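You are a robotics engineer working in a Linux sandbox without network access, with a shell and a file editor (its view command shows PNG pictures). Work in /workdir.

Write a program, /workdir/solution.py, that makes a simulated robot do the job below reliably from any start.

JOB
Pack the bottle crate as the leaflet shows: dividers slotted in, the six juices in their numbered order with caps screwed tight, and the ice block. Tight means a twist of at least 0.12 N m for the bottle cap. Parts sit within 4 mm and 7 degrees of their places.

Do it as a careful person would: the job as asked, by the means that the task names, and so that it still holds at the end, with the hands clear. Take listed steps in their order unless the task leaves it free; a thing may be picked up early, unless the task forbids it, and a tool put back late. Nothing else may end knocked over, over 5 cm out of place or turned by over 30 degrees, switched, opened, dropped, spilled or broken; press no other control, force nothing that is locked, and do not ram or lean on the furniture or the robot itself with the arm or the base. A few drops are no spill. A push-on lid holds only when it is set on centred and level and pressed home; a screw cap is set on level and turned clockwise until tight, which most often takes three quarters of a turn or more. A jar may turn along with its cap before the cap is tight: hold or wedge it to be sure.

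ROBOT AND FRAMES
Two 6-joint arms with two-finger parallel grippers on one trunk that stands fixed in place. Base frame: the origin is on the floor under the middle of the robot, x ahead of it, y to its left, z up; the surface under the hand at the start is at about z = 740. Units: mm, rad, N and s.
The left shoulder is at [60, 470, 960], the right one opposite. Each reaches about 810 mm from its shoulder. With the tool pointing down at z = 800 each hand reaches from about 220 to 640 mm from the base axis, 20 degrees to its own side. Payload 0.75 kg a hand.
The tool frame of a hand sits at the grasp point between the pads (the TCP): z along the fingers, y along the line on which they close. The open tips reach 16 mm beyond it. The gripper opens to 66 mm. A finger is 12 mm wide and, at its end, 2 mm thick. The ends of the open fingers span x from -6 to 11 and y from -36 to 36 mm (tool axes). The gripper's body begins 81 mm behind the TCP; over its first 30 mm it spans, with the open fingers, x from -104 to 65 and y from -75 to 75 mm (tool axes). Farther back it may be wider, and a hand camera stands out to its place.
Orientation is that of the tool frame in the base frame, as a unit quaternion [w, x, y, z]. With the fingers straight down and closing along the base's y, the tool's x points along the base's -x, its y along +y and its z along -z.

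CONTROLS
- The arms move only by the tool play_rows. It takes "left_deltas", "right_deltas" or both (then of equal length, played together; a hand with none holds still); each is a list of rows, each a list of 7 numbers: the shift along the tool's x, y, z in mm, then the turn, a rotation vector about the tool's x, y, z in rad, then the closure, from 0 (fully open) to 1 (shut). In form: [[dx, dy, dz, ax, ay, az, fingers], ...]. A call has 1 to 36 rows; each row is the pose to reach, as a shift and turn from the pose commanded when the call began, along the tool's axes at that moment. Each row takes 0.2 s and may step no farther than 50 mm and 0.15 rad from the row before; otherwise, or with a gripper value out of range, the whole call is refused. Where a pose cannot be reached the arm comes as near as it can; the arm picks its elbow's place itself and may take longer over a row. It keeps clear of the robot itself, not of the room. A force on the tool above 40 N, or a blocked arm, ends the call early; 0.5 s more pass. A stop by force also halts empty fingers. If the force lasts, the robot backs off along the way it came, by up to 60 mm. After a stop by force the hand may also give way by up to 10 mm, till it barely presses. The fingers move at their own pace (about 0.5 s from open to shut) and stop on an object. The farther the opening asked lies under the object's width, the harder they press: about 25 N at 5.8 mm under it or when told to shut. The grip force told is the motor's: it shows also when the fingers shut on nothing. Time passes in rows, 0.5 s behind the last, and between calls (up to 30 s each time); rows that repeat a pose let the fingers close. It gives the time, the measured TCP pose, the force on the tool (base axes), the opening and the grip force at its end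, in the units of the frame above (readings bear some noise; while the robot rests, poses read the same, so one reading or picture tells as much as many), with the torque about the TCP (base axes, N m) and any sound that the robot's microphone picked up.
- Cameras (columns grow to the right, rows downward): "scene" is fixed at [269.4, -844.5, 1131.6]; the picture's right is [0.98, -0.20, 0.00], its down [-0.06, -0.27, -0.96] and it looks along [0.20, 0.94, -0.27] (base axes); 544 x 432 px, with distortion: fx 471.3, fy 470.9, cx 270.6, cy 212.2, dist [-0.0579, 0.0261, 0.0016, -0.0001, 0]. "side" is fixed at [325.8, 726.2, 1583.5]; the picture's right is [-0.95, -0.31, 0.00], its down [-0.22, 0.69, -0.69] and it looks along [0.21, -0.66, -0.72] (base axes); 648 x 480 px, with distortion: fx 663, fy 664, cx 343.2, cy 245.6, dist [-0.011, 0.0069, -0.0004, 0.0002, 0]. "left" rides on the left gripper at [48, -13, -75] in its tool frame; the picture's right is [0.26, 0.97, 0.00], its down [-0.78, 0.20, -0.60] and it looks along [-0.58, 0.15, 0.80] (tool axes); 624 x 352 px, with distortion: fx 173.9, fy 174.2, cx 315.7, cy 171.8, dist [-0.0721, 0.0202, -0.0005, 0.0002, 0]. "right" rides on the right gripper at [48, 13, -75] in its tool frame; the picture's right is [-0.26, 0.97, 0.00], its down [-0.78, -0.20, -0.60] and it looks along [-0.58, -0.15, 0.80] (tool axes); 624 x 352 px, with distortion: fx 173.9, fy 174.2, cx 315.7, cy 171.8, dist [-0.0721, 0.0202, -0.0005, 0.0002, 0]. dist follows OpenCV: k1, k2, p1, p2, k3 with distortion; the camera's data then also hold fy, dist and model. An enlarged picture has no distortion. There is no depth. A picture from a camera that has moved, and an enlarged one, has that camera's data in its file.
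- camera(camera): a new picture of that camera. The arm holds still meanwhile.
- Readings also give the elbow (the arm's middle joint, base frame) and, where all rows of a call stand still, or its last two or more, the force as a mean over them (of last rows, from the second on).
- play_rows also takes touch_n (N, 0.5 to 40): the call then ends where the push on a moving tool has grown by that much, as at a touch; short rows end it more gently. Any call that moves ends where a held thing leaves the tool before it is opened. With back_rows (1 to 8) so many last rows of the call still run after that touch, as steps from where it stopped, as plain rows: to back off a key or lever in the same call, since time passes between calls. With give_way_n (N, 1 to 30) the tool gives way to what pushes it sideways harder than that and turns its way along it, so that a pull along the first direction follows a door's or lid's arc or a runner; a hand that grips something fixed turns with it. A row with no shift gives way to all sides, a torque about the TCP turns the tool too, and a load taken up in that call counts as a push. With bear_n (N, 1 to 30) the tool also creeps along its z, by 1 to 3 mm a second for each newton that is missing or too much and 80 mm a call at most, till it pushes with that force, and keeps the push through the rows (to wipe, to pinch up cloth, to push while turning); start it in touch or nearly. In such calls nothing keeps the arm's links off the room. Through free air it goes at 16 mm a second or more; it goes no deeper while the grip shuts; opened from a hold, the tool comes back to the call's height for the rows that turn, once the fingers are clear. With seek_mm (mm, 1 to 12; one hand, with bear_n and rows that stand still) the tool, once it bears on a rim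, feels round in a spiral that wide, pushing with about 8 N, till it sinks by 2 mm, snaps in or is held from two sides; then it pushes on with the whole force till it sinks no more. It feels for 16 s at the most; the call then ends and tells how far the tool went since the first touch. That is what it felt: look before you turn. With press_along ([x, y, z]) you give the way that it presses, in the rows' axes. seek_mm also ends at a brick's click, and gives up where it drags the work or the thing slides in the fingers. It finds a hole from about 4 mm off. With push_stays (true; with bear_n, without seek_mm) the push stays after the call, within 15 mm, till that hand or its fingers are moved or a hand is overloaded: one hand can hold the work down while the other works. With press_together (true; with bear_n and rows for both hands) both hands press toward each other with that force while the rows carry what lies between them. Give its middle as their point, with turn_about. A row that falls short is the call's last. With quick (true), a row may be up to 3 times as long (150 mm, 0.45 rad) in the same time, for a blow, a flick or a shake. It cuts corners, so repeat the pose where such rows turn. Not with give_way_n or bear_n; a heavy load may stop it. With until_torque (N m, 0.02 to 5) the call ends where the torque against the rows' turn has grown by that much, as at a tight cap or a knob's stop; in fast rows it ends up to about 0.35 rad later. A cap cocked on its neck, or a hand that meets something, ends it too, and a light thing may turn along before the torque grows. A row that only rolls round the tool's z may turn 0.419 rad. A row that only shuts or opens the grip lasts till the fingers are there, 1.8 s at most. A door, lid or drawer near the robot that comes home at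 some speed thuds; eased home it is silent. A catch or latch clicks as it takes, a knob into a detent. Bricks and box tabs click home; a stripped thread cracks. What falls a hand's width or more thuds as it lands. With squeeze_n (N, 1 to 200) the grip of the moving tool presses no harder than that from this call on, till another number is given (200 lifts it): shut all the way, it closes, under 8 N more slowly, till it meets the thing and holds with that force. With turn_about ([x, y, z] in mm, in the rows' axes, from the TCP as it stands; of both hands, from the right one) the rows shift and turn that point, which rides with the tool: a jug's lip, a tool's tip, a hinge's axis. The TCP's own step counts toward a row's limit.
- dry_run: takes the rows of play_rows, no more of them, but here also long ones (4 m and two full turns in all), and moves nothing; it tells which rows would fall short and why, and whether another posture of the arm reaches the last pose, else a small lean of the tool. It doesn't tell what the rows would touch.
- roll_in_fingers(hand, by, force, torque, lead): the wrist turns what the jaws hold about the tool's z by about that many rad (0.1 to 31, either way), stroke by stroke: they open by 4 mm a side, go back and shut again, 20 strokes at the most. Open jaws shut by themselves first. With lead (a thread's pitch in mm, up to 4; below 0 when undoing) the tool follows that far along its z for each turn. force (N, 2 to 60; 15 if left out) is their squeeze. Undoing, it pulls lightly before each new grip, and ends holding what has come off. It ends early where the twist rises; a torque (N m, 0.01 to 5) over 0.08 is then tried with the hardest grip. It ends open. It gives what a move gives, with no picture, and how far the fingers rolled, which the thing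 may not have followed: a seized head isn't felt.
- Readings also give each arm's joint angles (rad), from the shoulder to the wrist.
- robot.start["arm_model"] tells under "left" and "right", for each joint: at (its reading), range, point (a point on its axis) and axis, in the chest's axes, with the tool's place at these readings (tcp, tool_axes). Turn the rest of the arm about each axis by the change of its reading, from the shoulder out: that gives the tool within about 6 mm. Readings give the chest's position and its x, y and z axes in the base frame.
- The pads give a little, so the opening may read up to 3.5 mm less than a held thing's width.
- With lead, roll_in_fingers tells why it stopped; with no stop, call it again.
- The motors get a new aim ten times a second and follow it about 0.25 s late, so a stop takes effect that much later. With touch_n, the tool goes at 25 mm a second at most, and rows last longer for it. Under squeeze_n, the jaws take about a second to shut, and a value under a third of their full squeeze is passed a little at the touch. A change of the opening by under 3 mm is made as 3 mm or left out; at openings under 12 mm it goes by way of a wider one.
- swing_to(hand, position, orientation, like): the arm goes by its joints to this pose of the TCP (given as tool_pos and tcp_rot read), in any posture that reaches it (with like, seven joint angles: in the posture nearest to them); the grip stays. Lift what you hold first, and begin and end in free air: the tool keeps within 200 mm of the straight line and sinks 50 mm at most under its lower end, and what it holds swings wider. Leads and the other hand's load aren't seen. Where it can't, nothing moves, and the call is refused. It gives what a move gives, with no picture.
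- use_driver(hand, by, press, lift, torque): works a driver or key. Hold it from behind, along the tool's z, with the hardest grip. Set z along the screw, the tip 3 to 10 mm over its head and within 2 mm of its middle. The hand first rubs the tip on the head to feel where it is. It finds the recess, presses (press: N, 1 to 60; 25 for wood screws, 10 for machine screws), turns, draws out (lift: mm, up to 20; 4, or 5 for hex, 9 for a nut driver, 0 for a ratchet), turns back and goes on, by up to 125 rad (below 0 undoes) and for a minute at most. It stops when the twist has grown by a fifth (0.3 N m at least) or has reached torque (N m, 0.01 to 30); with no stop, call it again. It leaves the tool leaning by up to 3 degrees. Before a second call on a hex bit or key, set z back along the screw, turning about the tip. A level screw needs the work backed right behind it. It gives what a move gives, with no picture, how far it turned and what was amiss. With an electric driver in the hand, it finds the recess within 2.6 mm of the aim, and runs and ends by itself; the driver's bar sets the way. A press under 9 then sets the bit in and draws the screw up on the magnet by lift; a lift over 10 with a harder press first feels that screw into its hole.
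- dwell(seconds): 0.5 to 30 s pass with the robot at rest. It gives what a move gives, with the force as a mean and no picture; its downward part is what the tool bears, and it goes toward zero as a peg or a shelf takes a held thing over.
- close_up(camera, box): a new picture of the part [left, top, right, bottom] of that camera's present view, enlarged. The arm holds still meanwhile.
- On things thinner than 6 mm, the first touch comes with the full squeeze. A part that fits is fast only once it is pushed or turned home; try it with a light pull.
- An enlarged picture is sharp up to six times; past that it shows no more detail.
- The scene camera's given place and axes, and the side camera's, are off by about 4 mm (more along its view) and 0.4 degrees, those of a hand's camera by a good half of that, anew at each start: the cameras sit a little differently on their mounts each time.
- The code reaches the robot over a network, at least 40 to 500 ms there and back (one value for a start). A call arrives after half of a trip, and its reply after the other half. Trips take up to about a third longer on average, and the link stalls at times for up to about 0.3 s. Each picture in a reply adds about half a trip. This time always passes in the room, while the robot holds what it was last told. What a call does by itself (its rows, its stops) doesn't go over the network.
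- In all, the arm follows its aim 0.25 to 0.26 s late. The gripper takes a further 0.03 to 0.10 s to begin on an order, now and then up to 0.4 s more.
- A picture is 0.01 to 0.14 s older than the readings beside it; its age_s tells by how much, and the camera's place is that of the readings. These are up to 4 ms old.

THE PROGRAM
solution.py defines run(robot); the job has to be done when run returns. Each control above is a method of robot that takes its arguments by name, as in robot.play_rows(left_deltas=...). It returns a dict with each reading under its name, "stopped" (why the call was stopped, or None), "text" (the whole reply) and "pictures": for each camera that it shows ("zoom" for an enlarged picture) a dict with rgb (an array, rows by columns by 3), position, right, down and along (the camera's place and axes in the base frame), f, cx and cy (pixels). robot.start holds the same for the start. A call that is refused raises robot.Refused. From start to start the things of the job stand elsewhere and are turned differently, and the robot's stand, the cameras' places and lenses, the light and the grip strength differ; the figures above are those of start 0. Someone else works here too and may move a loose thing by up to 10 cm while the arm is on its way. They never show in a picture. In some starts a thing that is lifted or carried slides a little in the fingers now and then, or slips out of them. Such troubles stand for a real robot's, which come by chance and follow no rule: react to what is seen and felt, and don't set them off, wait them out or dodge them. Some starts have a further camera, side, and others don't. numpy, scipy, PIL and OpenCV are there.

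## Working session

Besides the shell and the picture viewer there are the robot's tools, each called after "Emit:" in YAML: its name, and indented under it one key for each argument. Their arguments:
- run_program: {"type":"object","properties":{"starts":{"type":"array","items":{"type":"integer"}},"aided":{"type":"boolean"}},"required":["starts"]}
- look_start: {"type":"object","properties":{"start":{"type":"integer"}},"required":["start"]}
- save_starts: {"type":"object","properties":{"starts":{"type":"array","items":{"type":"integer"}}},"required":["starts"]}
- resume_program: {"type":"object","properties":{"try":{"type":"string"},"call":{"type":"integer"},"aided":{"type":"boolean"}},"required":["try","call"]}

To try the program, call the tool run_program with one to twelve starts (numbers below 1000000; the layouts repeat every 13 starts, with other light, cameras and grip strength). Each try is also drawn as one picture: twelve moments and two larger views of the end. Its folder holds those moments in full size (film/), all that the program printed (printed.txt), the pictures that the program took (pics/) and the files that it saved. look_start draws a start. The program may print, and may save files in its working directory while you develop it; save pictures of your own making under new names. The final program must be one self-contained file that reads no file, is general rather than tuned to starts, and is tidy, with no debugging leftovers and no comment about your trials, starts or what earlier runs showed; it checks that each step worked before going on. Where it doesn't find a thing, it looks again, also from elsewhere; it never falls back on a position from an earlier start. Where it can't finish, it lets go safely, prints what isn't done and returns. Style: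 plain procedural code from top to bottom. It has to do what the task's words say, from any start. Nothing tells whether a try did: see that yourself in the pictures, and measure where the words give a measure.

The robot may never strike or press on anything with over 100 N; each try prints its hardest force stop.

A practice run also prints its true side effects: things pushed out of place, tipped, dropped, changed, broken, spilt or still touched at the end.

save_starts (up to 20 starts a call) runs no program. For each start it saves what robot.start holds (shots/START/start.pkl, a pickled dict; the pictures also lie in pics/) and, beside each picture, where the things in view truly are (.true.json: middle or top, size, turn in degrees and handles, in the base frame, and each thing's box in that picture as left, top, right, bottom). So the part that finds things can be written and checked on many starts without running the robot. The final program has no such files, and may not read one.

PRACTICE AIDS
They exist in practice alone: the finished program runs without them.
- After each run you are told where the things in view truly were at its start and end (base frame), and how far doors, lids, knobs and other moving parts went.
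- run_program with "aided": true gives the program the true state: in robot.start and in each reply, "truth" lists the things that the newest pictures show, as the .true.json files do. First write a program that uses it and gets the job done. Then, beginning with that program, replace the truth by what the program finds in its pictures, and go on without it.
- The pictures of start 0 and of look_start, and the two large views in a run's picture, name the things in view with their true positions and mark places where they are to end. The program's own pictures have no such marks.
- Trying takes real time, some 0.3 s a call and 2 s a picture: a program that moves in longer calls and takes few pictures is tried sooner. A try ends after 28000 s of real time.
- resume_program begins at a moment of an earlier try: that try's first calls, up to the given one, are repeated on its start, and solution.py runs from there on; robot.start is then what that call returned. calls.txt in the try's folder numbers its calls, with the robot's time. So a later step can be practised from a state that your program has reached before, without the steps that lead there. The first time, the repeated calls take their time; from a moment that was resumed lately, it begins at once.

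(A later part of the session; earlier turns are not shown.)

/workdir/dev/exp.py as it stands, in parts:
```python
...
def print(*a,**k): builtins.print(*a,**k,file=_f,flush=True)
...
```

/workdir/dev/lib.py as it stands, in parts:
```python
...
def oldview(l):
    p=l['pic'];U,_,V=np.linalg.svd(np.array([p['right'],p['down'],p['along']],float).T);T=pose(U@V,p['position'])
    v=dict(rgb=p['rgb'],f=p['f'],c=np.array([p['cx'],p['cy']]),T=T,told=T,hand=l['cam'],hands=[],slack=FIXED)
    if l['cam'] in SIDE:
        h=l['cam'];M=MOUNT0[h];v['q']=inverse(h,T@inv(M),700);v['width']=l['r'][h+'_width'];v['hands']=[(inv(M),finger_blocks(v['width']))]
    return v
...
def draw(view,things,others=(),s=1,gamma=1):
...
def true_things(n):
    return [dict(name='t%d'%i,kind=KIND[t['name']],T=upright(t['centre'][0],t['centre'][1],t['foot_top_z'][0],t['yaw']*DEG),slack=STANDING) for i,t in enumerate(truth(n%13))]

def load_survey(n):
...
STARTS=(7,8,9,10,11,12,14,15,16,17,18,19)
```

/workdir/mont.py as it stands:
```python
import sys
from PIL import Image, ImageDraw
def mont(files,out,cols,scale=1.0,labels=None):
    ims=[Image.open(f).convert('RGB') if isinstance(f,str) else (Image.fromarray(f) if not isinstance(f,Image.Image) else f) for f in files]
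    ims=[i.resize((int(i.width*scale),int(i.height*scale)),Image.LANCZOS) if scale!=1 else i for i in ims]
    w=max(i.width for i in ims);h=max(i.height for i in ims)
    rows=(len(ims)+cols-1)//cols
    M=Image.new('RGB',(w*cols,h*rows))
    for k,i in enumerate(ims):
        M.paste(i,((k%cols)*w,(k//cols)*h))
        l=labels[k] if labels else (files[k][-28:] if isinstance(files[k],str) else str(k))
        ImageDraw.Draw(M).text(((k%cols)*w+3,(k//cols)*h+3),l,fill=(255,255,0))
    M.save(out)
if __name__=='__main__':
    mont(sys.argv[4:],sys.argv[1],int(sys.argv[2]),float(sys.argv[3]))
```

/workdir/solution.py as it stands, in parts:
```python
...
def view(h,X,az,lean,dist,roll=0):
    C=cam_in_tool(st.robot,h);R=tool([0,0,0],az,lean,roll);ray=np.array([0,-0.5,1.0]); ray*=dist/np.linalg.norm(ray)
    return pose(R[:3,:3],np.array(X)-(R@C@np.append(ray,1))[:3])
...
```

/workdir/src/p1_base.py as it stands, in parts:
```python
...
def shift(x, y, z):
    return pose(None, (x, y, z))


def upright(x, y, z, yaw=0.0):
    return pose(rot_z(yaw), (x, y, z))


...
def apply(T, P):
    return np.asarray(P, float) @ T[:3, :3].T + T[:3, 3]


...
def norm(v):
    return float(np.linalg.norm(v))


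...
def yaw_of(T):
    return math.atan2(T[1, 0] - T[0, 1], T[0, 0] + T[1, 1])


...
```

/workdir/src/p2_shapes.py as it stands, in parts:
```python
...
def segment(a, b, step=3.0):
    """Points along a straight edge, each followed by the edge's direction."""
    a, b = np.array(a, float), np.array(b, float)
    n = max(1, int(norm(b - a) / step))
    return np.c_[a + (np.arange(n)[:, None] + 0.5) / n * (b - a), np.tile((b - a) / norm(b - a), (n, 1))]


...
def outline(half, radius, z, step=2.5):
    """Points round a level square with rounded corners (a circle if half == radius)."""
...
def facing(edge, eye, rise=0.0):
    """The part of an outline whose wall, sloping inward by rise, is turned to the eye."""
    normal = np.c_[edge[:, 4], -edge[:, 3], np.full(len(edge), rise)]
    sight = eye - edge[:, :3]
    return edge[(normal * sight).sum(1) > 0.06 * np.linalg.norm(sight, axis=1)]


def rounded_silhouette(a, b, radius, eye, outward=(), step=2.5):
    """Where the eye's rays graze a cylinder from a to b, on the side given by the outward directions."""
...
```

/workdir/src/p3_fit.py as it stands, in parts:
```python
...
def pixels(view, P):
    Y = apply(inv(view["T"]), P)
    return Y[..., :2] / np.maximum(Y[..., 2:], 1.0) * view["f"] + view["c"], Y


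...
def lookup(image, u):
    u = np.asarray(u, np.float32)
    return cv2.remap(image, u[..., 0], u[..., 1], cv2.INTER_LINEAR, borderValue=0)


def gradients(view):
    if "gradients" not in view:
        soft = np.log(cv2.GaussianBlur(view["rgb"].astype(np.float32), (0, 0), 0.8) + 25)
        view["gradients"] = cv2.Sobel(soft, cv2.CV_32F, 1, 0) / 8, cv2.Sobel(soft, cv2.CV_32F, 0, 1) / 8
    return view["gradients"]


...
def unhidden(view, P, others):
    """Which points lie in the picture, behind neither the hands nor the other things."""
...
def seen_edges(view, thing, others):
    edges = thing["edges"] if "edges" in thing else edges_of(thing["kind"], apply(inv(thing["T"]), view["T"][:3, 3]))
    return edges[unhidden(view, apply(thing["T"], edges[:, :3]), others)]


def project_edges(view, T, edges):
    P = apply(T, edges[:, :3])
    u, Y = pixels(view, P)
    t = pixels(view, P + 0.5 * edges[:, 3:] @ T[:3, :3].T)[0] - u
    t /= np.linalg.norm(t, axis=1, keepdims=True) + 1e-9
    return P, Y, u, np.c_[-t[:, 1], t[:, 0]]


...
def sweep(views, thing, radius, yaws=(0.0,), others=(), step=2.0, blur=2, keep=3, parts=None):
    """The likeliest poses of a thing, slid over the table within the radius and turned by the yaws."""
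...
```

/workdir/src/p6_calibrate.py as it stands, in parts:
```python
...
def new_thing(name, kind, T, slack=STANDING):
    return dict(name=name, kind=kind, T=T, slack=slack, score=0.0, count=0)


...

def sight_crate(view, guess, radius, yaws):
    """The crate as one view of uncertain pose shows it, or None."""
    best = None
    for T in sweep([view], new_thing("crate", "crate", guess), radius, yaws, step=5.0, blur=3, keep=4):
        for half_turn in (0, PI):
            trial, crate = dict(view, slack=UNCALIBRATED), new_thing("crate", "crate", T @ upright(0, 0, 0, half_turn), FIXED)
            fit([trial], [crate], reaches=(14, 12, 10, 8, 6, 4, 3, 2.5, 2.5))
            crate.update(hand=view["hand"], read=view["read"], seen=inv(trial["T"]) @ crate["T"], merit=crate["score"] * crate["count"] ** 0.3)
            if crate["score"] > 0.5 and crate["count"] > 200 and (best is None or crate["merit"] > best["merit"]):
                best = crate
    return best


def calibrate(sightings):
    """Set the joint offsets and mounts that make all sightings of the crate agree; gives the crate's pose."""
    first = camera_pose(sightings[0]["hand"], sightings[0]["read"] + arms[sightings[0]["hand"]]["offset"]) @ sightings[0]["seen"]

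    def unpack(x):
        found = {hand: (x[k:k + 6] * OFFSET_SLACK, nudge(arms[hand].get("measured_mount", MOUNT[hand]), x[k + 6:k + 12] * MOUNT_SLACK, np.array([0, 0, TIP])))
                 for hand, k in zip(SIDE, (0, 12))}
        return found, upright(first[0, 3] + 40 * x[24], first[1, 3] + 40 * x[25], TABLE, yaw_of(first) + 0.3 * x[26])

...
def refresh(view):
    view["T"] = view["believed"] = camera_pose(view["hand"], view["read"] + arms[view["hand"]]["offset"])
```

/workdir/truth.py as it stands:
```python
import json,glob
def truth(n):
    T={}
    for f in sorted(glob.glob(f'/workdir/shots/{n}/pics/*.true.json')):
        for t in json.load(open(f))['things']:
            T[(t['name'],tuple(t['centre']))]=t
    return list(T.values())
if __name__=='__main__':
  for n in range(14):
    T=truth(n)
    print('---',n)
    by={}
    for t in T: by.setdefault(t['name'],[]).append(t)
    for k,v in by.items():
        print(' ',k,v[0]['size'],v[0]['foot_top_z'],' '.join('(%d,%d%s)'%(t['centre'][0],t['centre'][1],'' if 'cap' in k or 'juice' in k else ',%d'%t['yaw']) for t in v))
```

View /workdir/m.png

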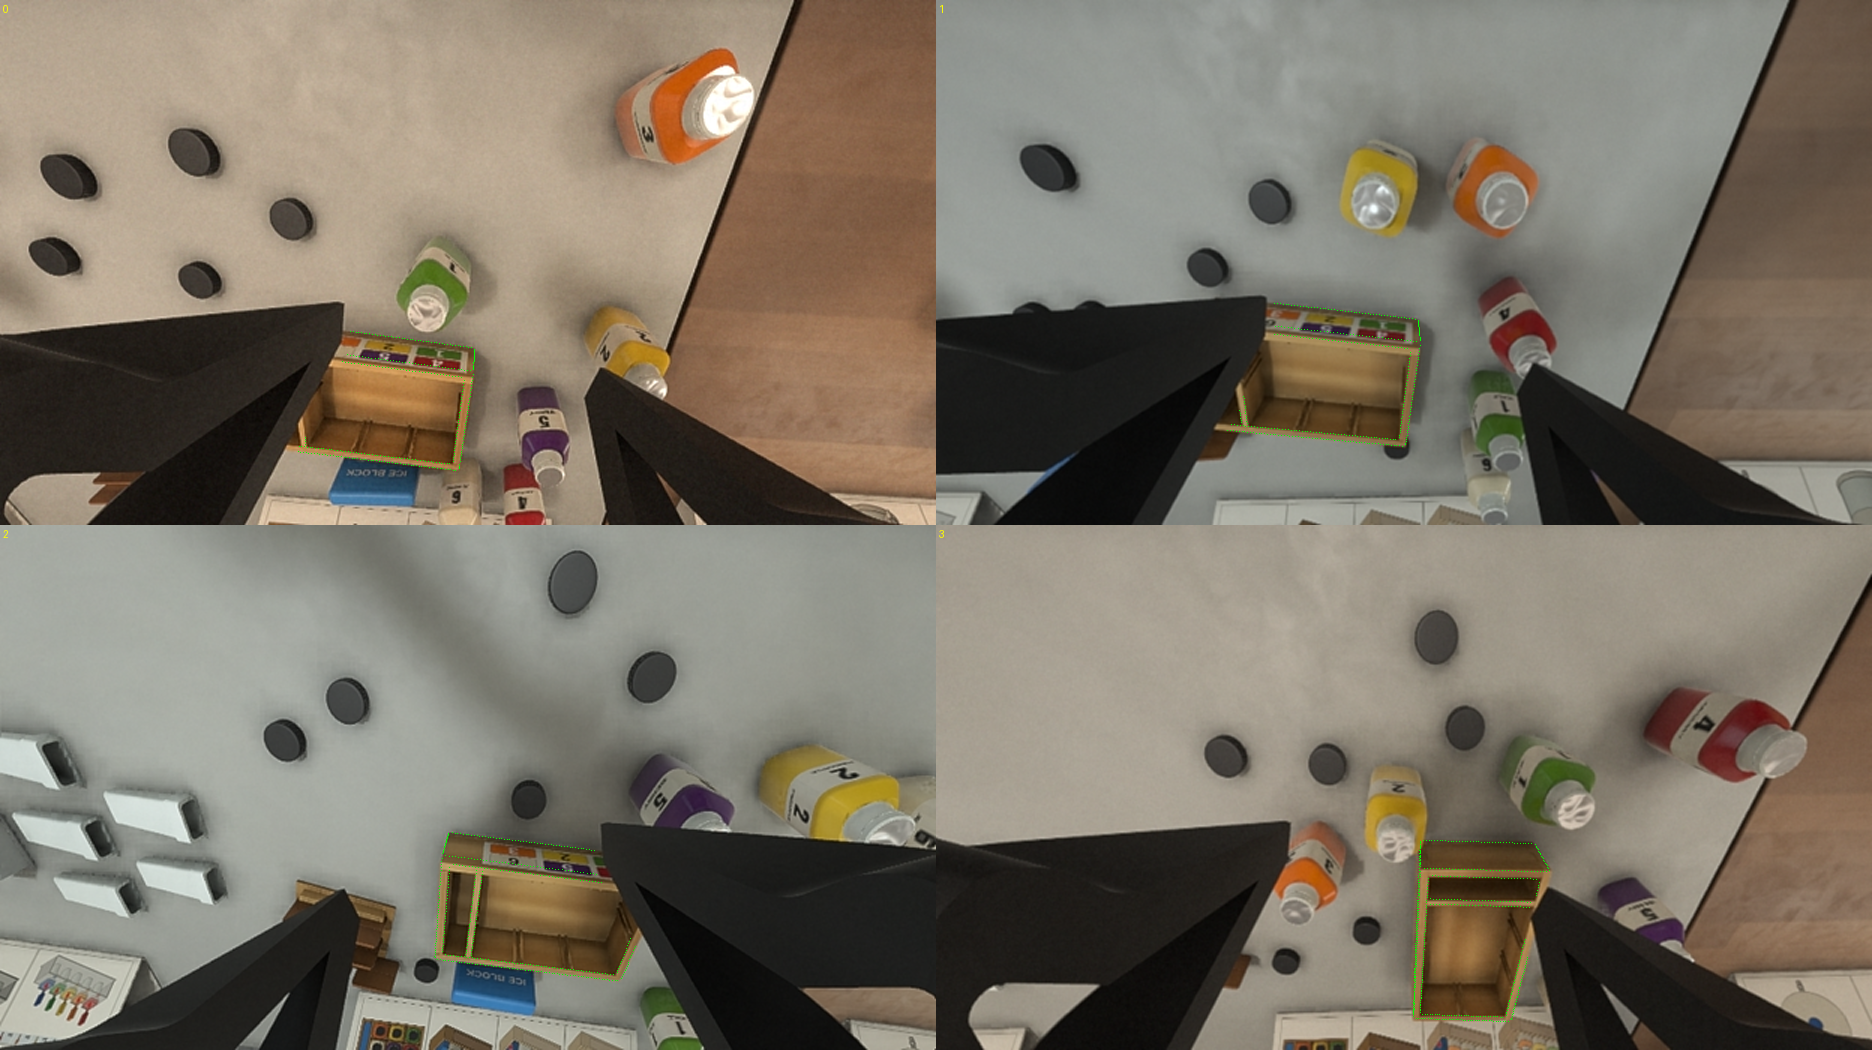

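```bash
cd /workdir/src; python3 - <<'E'
s=open('p6_calibrate.py').read()
a=s.index("def sight_crate");b=s.index("def calibrate(")
s=s[:a]+'''def sight_crate(view, guesses):
    """The crate as one view of uncertain pose shows it, or None."""
    best = None
    for T in guesses:
        for reaches in ((14, 12, 10, 8, 6, 4, 3, 2.5, 2.5), (6, 5, 4, 3, 2.5, 2.5)):
            trial, crate = dict(view, slack=UNCALIBRATED), new_thing("crate", "crate", T, FIXED)
            fit([trial], [crate], reaches=reaches)
            crate.update(hand=view["hand"], read=view["read"], seen=inv(trial["T"]) @ crate["T"], merit=crate["score"] * crate["count"] ** 0.2)
            if crate["score"] > 0.5 and crate["count"] > 200 and (best is None or crate["merit"] > best["merit"]):
                best = crate
    return best


def search_crate(view, guess, radius, yaws):
    found = sweep([view], new_thing("crate", "crate", guess), radius, yaws, step=5.0, blur=3)
    return sight_crate(view, [T @ upright(0, 0, 0, half_turn) for T in found for half_turn in (0, PI)])


'''+s[b:]
open('p6_calibrate.py','w').write(s)
E
cd ../dev; cat > c2.py <<'E'
from lib import *
out={}
for n in STARTS:
    V=load_survey(n);TT=true_things(n);crate=[t for t in TT if t['kind']=='crate'][0];S=[];t0=time.process_time()
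    W=[v for v in V if len(seen_edges(v,crate,[]))>200]
    S=[s for s in (search_crate(v,crate['T']@shift(15,-10,0),70,np.radians([-9,-6,-3,0,3,6,9])) for v in W) if s]
    T=calibrate(S)
    for v in V: refresh(v)
    S=[s for s in (sight_crate(v,[T,T@upright(0,0,0,PI)]) for v in W) if s]
    T=calibrate(S)
    for v in V: refresh(v)
    print(n,[(round(s['score'],2),round(float(s['misfit']),1)) for s in S],'err',(T-crate['T'])[:2,3],round(yaw_of(inv(crate['T'])@T)/DEG,1))
    # true view poses from the truth
    E=[]
    for v in V:
        fx=[dict(t,slack=(.3,.3,.1,1e-4,1e-4,.01)) for t in TT];v['slack']=(4,4,4,.02,.02,.02)
        fit([v],fx,reaches=(12,12,10,8,6,4,3,2.5));D=inv(v['believed'])@v['T'];P=np.array([0,-180,356.]);E.append(round(norm(apply(D,P)-P),1))
    print('    view errors at the table',E)
    out[n]=[(v['T'],v['believed']) for v in V]
pickle.dump(out,open('cal0.pkl','wb'))
E
python3 c2.py
```

```text
7 [(0.88, 2.2), (0.99, 1.1), (0.99, 1.1), (0.98, 0.8), (0.99, 1.1)] err [-2.55 -0.68] -0.0
    view errors at the table [1.6, 1.9, 3.5, 2.7, 4.1, 1.7, 2.3, 6.0]
8 [(0.98, 0.8), (0.94, 1.9), (0.89, 1.8), (0.93, 1.2), (0.98, 1.6)] err [-0.21  4.43] 0.4
    view errors at the table [2.5, 3.6, 5.1, 6.0, 3.6, 3.4, 3.8, 4.7]
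9 [(0.98, 2.2), (0.98, 0.8), (0.98, 1.7), (0.99, 1.0), (0.92, 1.3)] err [1.56 2.43] -0.1
    view errors at the table [4.3, 4.1, 3.7, 1.9, 0.0, 1.7, 3.5, 2.3]
10 [(0.97, 5.8), (0.99, 1.6), (0.84, 1.7)] err [0.19 3.81] 0.1
    view errors at the table [2.9, 4.6, 4.9, 3.3, 7.3, 8.3, 5.4, 8.1]
11 [(0.99, 1.1), (0.94, 3.9), (0.77, 2.2), (1.0, 2.4), (0.98, 1.0)] err [-1.38  0.9 ] -0.2
    view errors at the table [2.5, 2.2, 4.8, 6.5, 2.3, 1.2, 1.6, 2.0]
12 [(0.96, 1.6), (0.95, 4.4), (1.0, 0.8), (0.93, 1.1)] err [ 7.78 -0.62] -0.3
    view errors at the table [8.7, 10.2, 8.7, 8.5, 6.8, 6.8, 7.8, 7.2]
14 [(0.76, 2.4), (0.92, 3.1), (0.79, 2.1), (0.98, 2.7)] err [-3.85  8.39] 179.8
    view errors at the table [9.6, 7.5, 11.8, 11.7, 7.2, 7.9, 10.3, 10.0]
15 [(0.98, 0.4), (0.99, 0.4), (0.98, 0.4), (1.0, 0.3)] err [-0.12  0.13] 0.6
    view errors at the table [4.0, 1.8, 1.7, 3.8, 1.1, 1.3, 0.8, 2.6]
16 [(0.99, 0.6), (0.97, 3.9), (0.96, 1.3), (0.99, 1.5)] err [-7.21  3.63] 0.3
    view errors at the table [7.1, 7.2, 4.9, 9.4, 5.3, 5.3, 6.1, 8.9]
17 [(0.94, 0.7), (0.95, 1.9), (0.96, 0.8), (0.99, 2.2)] err [-4.3   1.14] -0.0
    view errors at the table [4.5, 4.2, 5.6, 6.9, 3.2, 4.4, 4.4, 5.7]
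18 [(0.99, 0.6), (0.97, 0.7), (0.96, 1.1), (0.93, 0.6)] err [-4.88  5.5 ] -0.1
    view errors at the table [7.2, 7.6, 7.1, 7.5, 3.2, 6.7, 6.5, 6.0]
19 [(0.99, 0.8), (0.98, 1.6), (0.96, 2.1), (0.94, 1.8)] err [-0.52 -2.19] -0.1
    view errors at the table [4.9, 5.2, 2.6, 1.0, 3.0, 2.4, 2.1, 3.4]
```

```bash
cd /workdir/dev; cat > k1.py <<'E'
from lib import *
cal=pickle.load(open('cal0.pkl','rb'))
def white(v):
    g=np.array([(x,y,740.) for x in range(230,660,10) for y in range(-320,320,10)]);g=g[unhidden(v,g,[])]
    c=lookup(v['rgb'],pixels(v,g)[0][None])[0].astype(float);return np.median(c,0),len(c)
for n in STARTS:
    V=load_survey(n);TT=true_things(n);R={}
    for v,(T,_) in zip(V,cal[n]):
        v['T']=T;w,k=white(v)
        hsv=cv2.cvtColor((cv2.GaussianBlur(v['rgb'],(0,0),1)/w).astype(np.float32),cv2.COLOR_RGB2HSV)
        for t in TT:
            k=t['kind'];a=np.arange(12)*PI/6
            P={'bottle':np.c_[19.5*np.cos(a),19.5*np.sin(a),0*a+104],'cap':np.c_[9*np.cos(a),9*np.sin(a),0*a+16],'ice':np.array([(x,y,z) for x in(-35,0,35) for y,z in((-11,20),(11,20),(-11,70),(11,70),(0,88))]),
               'crate':np.array([(x,y,66) for x in range(-90,91,20) for y in(-58,58)]),'long':np.array([(x,y,40) for x in (-70,-60,-45,0,45,60,70) for y in(-2,2)]),'short':np.array([(x,y,45) for x in (-40,-20,20,40) for y in(-2,2)])}[k]
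            P=apply(t['T'],P);P=P[unhidden(v,P,TT)]
            if len(P)>2:
                u=pixels(v,P)[0].round().astype(int);c=hsv[u[:,1],u[:,0]];c[:,0]=(c[:,0]+40)%360-40;R.setdefault(t['name'] if k=='bottle' else k,[]).append(np.median(c,0))
    f=lambda x:'%d..%d/%.2f..%.2f/%.2f..%.2f'%tuple(np.percentile(x,[10,90],axis=0).T.ravel())
    B=sorted([np.array(x) for k,x in R.items() if k[0]=='t'],key=lambda x:np.median(x[:,0]))
    print(n,'white',white(V[3])[0],white(V[2])[0],white(V[7])[0],white(V[4])[0]);print('   B',*[f(b) for b in B]);print('   ',*[k+' '+f(R[k]) for k in('cap','ice','crate','long') if k in R])
E
python3 k1.py
```

```text
7 white [141. 133. 119.] [136. 114.  75.] [137. 131. 118.] [156. 151. 138.]
   B -1..-1/0.68..0.68/0.75..0.75 24..27/0.69..0.88/1.11..1.23 47..53/0.65..0.65/1.07..1.29 50..52/0.11..0.12/0.90..1.15 94..144/0.44..0.59/0.73..0.96 250..273/0.28..0.51/0.65..1.04
    cap 211..242/0.04..0.21/0.30..0.53 ice 211..220/0.68..0.80/0.86..1.66 crate 19..38/0.15..0.37/1.10..1.48 long 24..28/0.40..0.64/0.46..0.59
8 white [111.  95.  81.] [107.  88.  60.] [103.  91.  82.] [121. 115. 105.]
   B -11..-2/0.58..0.71/0.88..1.00 23..26/0.68..0.81/1.13..1.23 49..50/0.75..0.75/1.15..1.16 58..191/0.07..0.19/1.26..1.58 92..128/0.38..0.57/0.70..0.92 274..275/0.42..0.42/0.47..0.55
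    cap 120..265/0.04..0.31/0.27..0.50 ice 212..218/0.52..0.61/1.11..1.59 crate 30..38/0.21..0.47/1.10..1.52 long 24..27/0.51..0.64/0.44..0.58
9 white [171. 157. 138.] [158. 134.  99.] [162. 153. 140.] [167. 159. 147.]
   B -9..0/0.50..0.52/0.83..0.95 19..20/0.42..0.57/1.22..1.27 41..58/0.08..0.13/1.18..1.21 45..54/0.57..0.60/1.18..1.34 92..144/0.34..0.54/0.74..0.94 269..279/0.48..0.49/0.54..0.62
    cap 217..266/0.02..0.14/0.37..0.66 ice 211..220/0.65..0.73/0.91..1.38 crate 28..35/0.24..0.40/1.08..1.44 long 25..27/0.50..0.60/0.46..0.56
10 white [149. 136. 121.] [140. 117.  88.] [114. 108.  99.] [139. 132. 123.]
   B -1..-1/0.57..0.68/0.74..0.84 23..27/0.58..0.81/1.09..1.32 49..53/0.65..0.66/1.14..1.31 88..91/0.56..0.68/0.63..0.68 75..221/0.13..0.26/1.27..1.69 254..276/0.39..0.61/0.60..0.87
    cap 134..255/0.02..0.13/0.29..0.50 ice 218..222/0.48..0.63/1.17..1.36 crate 25..38/0.16..0.47/1.06..1.21 long 26..28/0.54..0.62/0.43..0.51
11 white [135. 133. 121.] [122. 115.  87.] [139. 121. 105.] [141. 133. 120.]
   B -8..-2/0.45..0.51/0.80..0.95 21..26/0.55..0.67/1.19..1.48 43..203/0.07..0.12/1.07..1.35 46..47/0.70..0.76/1.11..1.20 96..106/0.23..0.48/0.81..0.88 265..282/0.40..0.41/0.58..0.81
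    cap 211..265/0.03..0.30/0.31..0.58 ice 212..218/0.40..0.65/0.74..1.51 crate 31..40/0.24..0.36/1.15..1.50 long 24..26/0.43..0.58/0.48..0.60
12 white [155. 141. 130.] [150. 139. 128.] [159. 151. 139.] [159.  151.5 140.5]
   B -4..-1/0.43..0.62/0.84..0.91 27..28/0.66..0.84/1.17..1.25 47..50/0.52..0.68/1.18..1.23 58..58/0.10..0.10/1.06..1.06 87..94/0.43..0.56/0.73..0.90 260..274/0.25..0.42/0.65..0.72
    cap 213..249/0.03..0.14/0.32..0.46 ice 212..215/0.36..0.60/0.86..1.28 crate 35..38/0.35..0.42/1.11..1.46 long 26..27/0.56..0.60/0.47..0.63
14 white [140. 132. 120.] [124. 116. 105.] [134. 134. 125.] [115. 112.  96.]
   B -3..-1/0.41..0.63/0.90..1.08 26..26/0.85..0.85/1.16..1.16 39..45/0.12..0.13/1.17..1.17 48..52/0.52..0.64/1.22..1.50 91..92/0.42..0.52/0.75..0.89 267..276/0.34..0.46/0.59..0.70
    cap 162..226/0.03..0.16/0.35..0.55 ice 210..212/0.42..0.62/0.80..1.09 crate 34..38/0.37..0.42/1.20..1.45 long 27..29/0.53..0.62/0.51..0.54
15 white [173. 151. 128.] [156. 126.  92.] [143. 129. 113.] [142. 135. 121.]
   B -8..-8/0.59..0.59/0.95..0.95 25..25/0.79..0.80/1.13..1.15 48..51/0.41..0.75/1.03..1.09 90..113/0.42..0.59/0.72..0.91 88..219/0.09..0.23/1.32..1.69 260..272/0.35..0.51/0.64..0.83
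    cap 211..273/0.03..0.25/0.37..0.52 ice 211..218/0.61..0.77/0.99..1.24 crate 32..37/0.21..0.40/1.05..1.31 long 25..26/0.43..0.60/0.47..0.53
16 white [157. 145. 131.] [140.  123.5  96.5] [143. 141. 133.] [155. 158. 151.]
   B -6..4/0.58..0.71/0.86..0.96 24..28/0.61..0.77/1.19..1.27 44..49/0.13..0.15/0.99..1.14 47..49/0.70..0.72/1.12..1.17 95..105/0.35..0.40/0.83..0.88 239..271/0.33..0.35/0.72..1.29
    cap 201..223/0.02..0.25/0.29..0.70 ice 210..216/0.70..0.77/1.04..1.78 crate 34..36/0.20..0.40/1.04..1.08 long 23..28/0.41..0.61/0.45..0.56
17 white [193. 165. 133.] [168. 141.  98.] [114. 103.  89.] [125.5 116.  101. ]
   B -6..-1/0.58..0.70/0.79..0.92 26..26/0.78..0.80/1.11..1.11 48..48/0.71..0.71/0.96..1.09 51..75/0.05..0.10/1.01..1.18 92..98/0.43..0.54/0.69..0.80 259..263/0.34..0.40/0.67..0.78
    cap 217..236/0.02..0.18/0.29..0.52 ice 212..220/0.45..0.64/1.05..1.39 crate 34..38/0.31..0.43/1.13..1.34 long 25..28/0.58..0.73/0.41..0.52
18 white [134. 118. 100.] [126. 104.  73.] [141. 128. 114.] [166. 158. 141.]
   B -5..153/0.37..0.77/0.78..0.88 25..28/0.74..0.93/1.11..1.15 48..54/0.50..0.64/1.05..1.25 48..70/0.07..0.10/1.09..1.13 108..129/0.33..0.36/0.84..0.86 231..269/0.33..0.49/0.72..1.38
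    cap 209..245/0.05..0.21/0.37..0.58 ice 213..219/0.43..0.70/1.05..1.51 crate 35..36/0.26..0.40/1.07..1.58 long 25..29/0.53..0.64/0.40..0.59
19 white [137. 132. 122.] [99. 95. 69.] [109. 100.  91.] [125. 126. 121.]
   B 24..27/0.71..0.77/1.12..1.16 47..51/0.67..0.74/1.10..1.27 94..103/0.47..0.53/0.74..0.95 60..210/0.04..0.14/1.15..1.57 23..210/0.29..0.61/0.83..1.37 256..268/0.32..0.51/0.66..0.87
    cap 204..259/0.03..0.19/0.32..0.54 ice 215..220/0.40..0.73/1.03..1.89 crate 25..37/0.15..0.39/1.09..1.66 long 23..29/0.40..0.65/0.39..0.62
```

```bash
cd /workdir/dev; cat > m1.py <<'E'
from lib import *
L=pickle.load(open('../runs/007_start0/log.pkl','rb'))
print([(i,l['cam'],l['tag'],round(l['pic']['f'])) for i,l in enumerate(L)])
mont([l['pic']['rgb'] for l in L],'../m.png',6,0.4)
E
python3 m1.py
```

```text
[(0, 'scene', '', 1074), (1, 'scene', '', 2360), (2, 'scene', '', 1074), (3, 'scene', '', 2360), (4, 'scene', '', 1074), (5, 'scene', '', 2360), (6, 'right', '', 409), (7, 'scene', '', 3000), (8, 'scene', '', 3072), (9, 'scene', '', 7029), (10, 'scene', '', 5617), (11, 'scene', '', 2408), (12, 'scene', '', 3408)]
```

View /workdir/m.png

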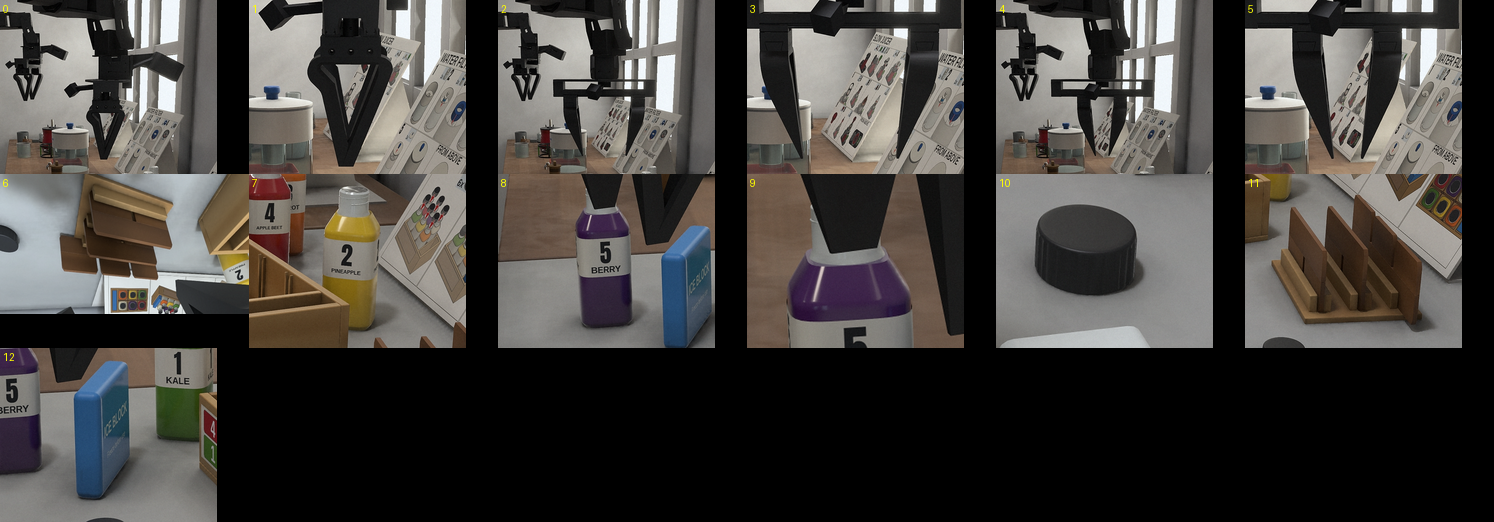

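```bash
cd /workdir/dev; cat > m2.py <<'E'
from lib import *
L=pickle.load(open('../runs/007_start0/log.pkl','rb'));TT=true_things(0)
near=lambda x,y:min(TT,key=lambda t:math.hypot(t['T'][0,3]-x,t['T'][1,3]-y))
rack=new_thing('rack','rack',near(637,-104)['T']@shift(0,0,-6))
ims=[]
for i,things in ((7,[near(659,149)]),(8,[near(303,249),near(375,202)]),(11,[rack,near(601,-100),near(637,-104),near(673,-109)])):
    v=oldview(L[i]);v['slack']=(6,6,6,.008,.008,.008);things=[dict(t,slack=(1,1,.2,.002,.002,.02)) for t in things]
    fit([v],things,TT,reaches=(40,30,25,20,14,10,8,6,4,3));print([round(t['score'],2) for t in things])
    ims.append(draw(v,things,TT,s=1.5,gamma=.7)[:,100:-60])
mont(ims,'../m.png',3)
E
python3 m2.py
```

```text
[0.59]
[0.5, 0.98]
[0.47, 0.98, 0.93, 0.77]
```

View /workdir/m.png

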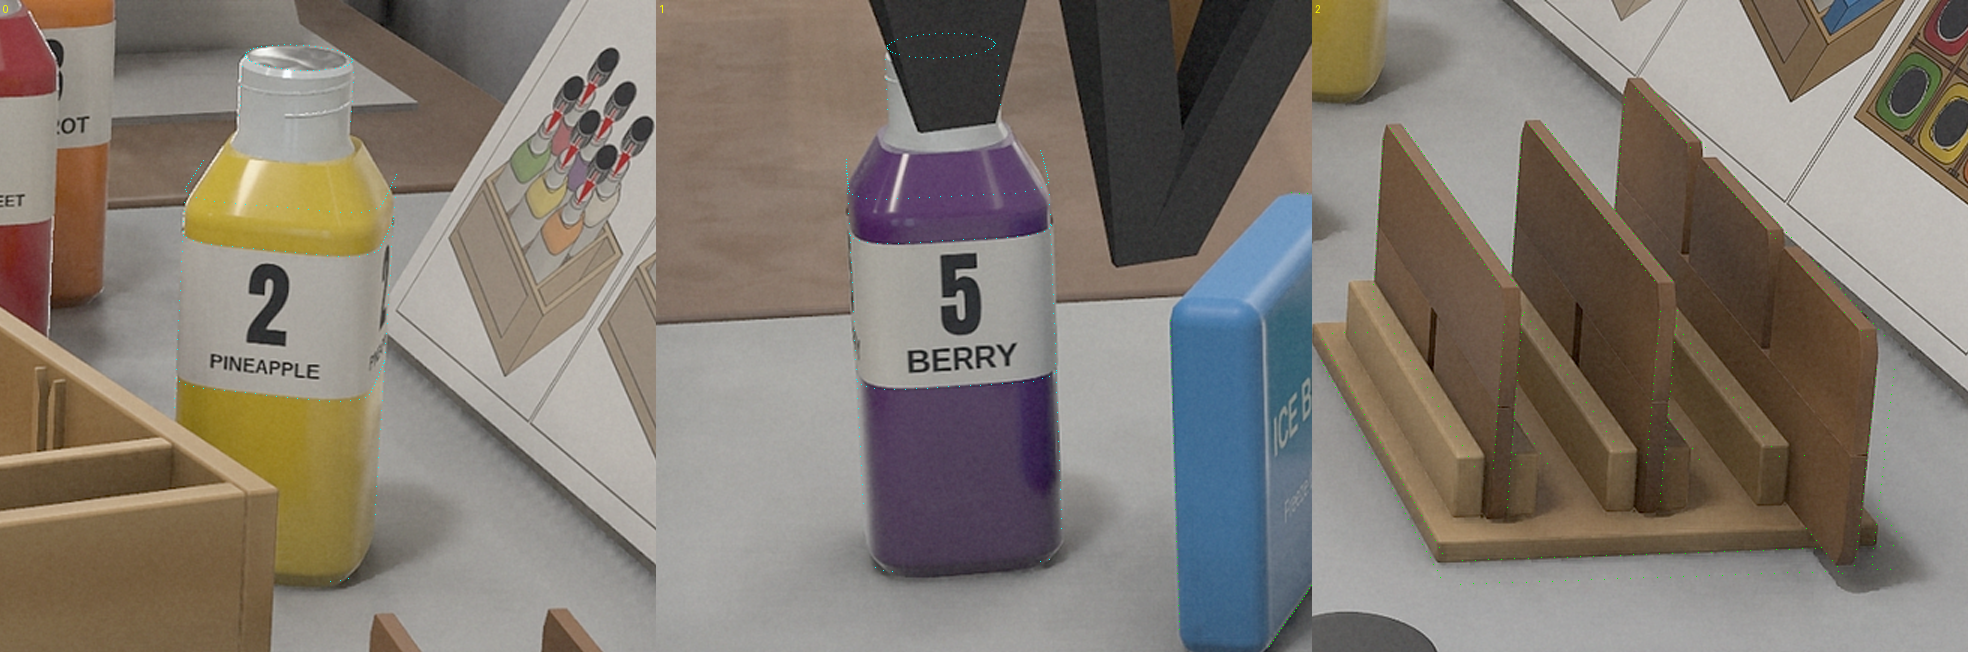

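```bash
cd /workdir/dev; cat > m3.py <<'E'
from lib import *
cal=pickle.load(open('cal0.pkl','rb'))
D={}
for n in STARTS[:9]:
    V=load_survey(n);TT=true_things(n)
    mid=sorted([t for t in TT if t['kind']=='short'],key=lambda t:t['T'][0,3])[1];lg=[t for t in TT if t['kind']=='long'][0]
    R=mid['T']@shift(0,0,-6);R=R if apply(inv(R),lg['T'][:3,3])[1]>0 else R@upright(0,0,0,PI)
    TT.append(new_thing('rack','rack',R))
    for v,(T,_) in zip(V,cal[n]):
        v['T']=T
        for t in TT:
            if t['kind'] in('bottle','cap','rack','ice') and len(seen_edges(v,t,TT))>40 and norm(t['T'][:3,3]-T[:3,3])<480:
                w=dict(v,slack=(1,1,.2,1e-4,1e-4,1e-4));g=[dict(x,slack=FIXED) for x in TT if x is t or (t['kind']=='rack' and x['kind'] in('long','short'))]
                fit([w],g,TT,reaches=(4,3,2.5));D.setdefault(t['kind'],[]).append((w,t,TT))
def scan(kind,name,f,vals):
    out=[]
    for x in vals:
        s=[]
        for v,t,TT in D[kind]:
            e=f(x,apply(inv(t['T']),v['T'][:3,3]))
            if len(e)==0: continue
            e=e[unhidden(v,apply(t['T'],e[:,:3]),[o for o in TT if o is not t or kind=='rack' and name[0]!='!'])]
            if len(e):
                P,Y,u,nn=project_edges(v,t['T'],e);gx,gy=(lookup(g,u[None])[0] for g in gradients(v));s.append(np.minimum(np.linalg.norm(gx*nn[:,:1]+gy*nn[:,1:],axis=1),.15))
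        out.append(np.concatenate(s).mean()*1000)
    print(kind,name,' '.join('%g:%d'%(a,b) for a,b in zip(vals,out)))
A=np.arange
scan('bottle','ringz',lambda z,e:facing(outline(24,10,z),e),np.r_[-1,0,1,2,3,46,47,48,49,50,83,84,85,86,87,89,91,92,93,94,96])
scan('bottle','shoulder back',lambda z,e:np.vstack([r for r in [outline(24,10,z)]])[((np.c_[outline(24,10,z)[:,4],-outline(24,10,z)[:,3]]*(e[:2]-outline(24,10,z)[:,:2])).sum(1)<0)],A(84,98,1.5))
scan('bottle','neckr',lambda r,e:outline(r,r,127.7),A(11.5,15,.5))
scan('bottle','neckz',lambda z,e:outline(13.2,13.2,z),A(125,130,.7))
for r in (13.5,15,16): scan('bottle','neckfoot%g'%r,lambda z,e:facing(outline(r,r,z),e,0.3),A(102,112,1.))
def sil(h,c,e): return np.vstack([np.zeros((0,6))]+[s for x in(-1,1) for y in(-1,1) for s in rounded_silhouette(((h-c)*x,(h-c)*y,5),((h-c)*x,(h-c)*y,88),c,e,((x,0,0),(0,y,0)))])
for c in (6,8,10,12): scan('bottle','sil%g'%c,lambda h,e:sil(h,c,e),A(22,25.1,.5))
scan('cap','topr',lambda r,e:outline(r,r,15.7),A(15,17.6,.4));scan('cap','footr',lambda r,e:facing(outline(r,r,0.2),e),A(15.4,17.6,.4))
scan('rack','basex',lambda x,e:np.vstack([segment((s*x,-48,z),(s*x,48,z)) for s in(-1,1) for z in(0,6)]),A(54,64,1.))
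scan('rack','basey',lambda y,e:np.vstack([segment((-52,s*y,z),(52,s*y,z)) for s in(-1,1) for z in(0,6)]),A(50,58,1.))
scan('rack','!railx',lambda x,e:np.vstack([segment((s*x,y-2.5,22),(s*x,y+2.5,22),1) for s in(-1,1) for y in(-41.5,)]),A(44,56,1.))
for z in (20,22,24): scan('rack','raily%g'%z,lambda y,e:np.vstack([segment((-45,c-y,z+.4),(45,c-y,z+.4)) for c in(-36,0,36)]),A(6,12,.7))
E
python3 m3.py
```

```text
bottle ringz -1:82 0:85 1:88 2:89 3:90 46:101 47:103 48:103 49:98 50:91 83:115 84:122 85:125 86:127 87:126 89:115 91:105 92:100 93:94 94:87 96:74
bottle shoulder back 84:86 85.5:88 87:90 88.5:89 90:87 91.5:81 93:74 94.5:66 96:58 97.5:52
bottle neckr 11.5:88 12:95 12.5:100 13:100 13.5:94 14:84 14.5:74
bottle neckz 125:85 125.7:87 126.4:92 127.1:97 127.8:98 128.5:96 129.2:90 129.9:84
bottle neckfoot13.5 102:106 103:102 104:94 105:80 106:68 107:60 108:55 109:52 110:51 111:51
bottle neckfoot15 102:120 103:123 104:124 105:123 106:118 107:106 108:94 109:84 110:76 111:71
bottle neckfoot16 102:110 103:116 104:120 105:122 106:122 107:119 108:110 109:99 110:90 111:82
bottle sil6 22:88 22.5:90 23:85 23.5:70 24:51 24.5:36 25:27
bottle sil8 22:83 22.5:88 23:91 23.5:86 24:70 24.5:48 25:32
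bottle sil10 22:78 22.5:83 23:89 23.5:91 24:85 24.5:68 25:44
bottle sil12 22:75 22.5:78 23:83 23.5:89 24:91 24.5:84 25:64
cap topr 15:120 15.4:131 15.8:136 16.2:138 16.6:139 17:139 17.4:138
cap footr 15.4:148 15.8:149 16.2:149 16.6:149 17:149 17.4:149
rack basex 54:73 55:65 56:58 57:60 58:77 59:114 60:134 61:131 62:110 63:87
rack basey 50:40 51:58 52:91 53:104 54:97 55:87 56:77 57:62
rack !railx 44:42 45:43 46:44 47:48 48:67 49:112 50:127 51:108 52:115 53:119 54:112 55:98Traceback (most recent call last):
  File "/workdir/dev/m3.py", line 39, in <module>
    for z in (20,22,24): scan('rack','raily%g'%z,lambda y,e:np.vstack([segment((-45,c-y,z+.4),(45,c-y,z+.4)) for c in(-36,0,36)]),A(6,12,.7))
                         ~~~~^^^^^^^^^^^^^^^^^^^^^^^^^^^^^^^^^^^^^^^^^^^^^^^^^^^^^^^^^^^^^^^^^^^^^^^^^^^^^^^^^^^^^^^^^^^^^^^^^^^^^^^^^^^^^^^^
  File "/workdir/dev/m3.py", line 25, in scan
    out.append(np.concatenate(s).mean()*1000)
               ~~~~~~~~~~~~~~^^^
ValueError: need at least one array to concatenate
```

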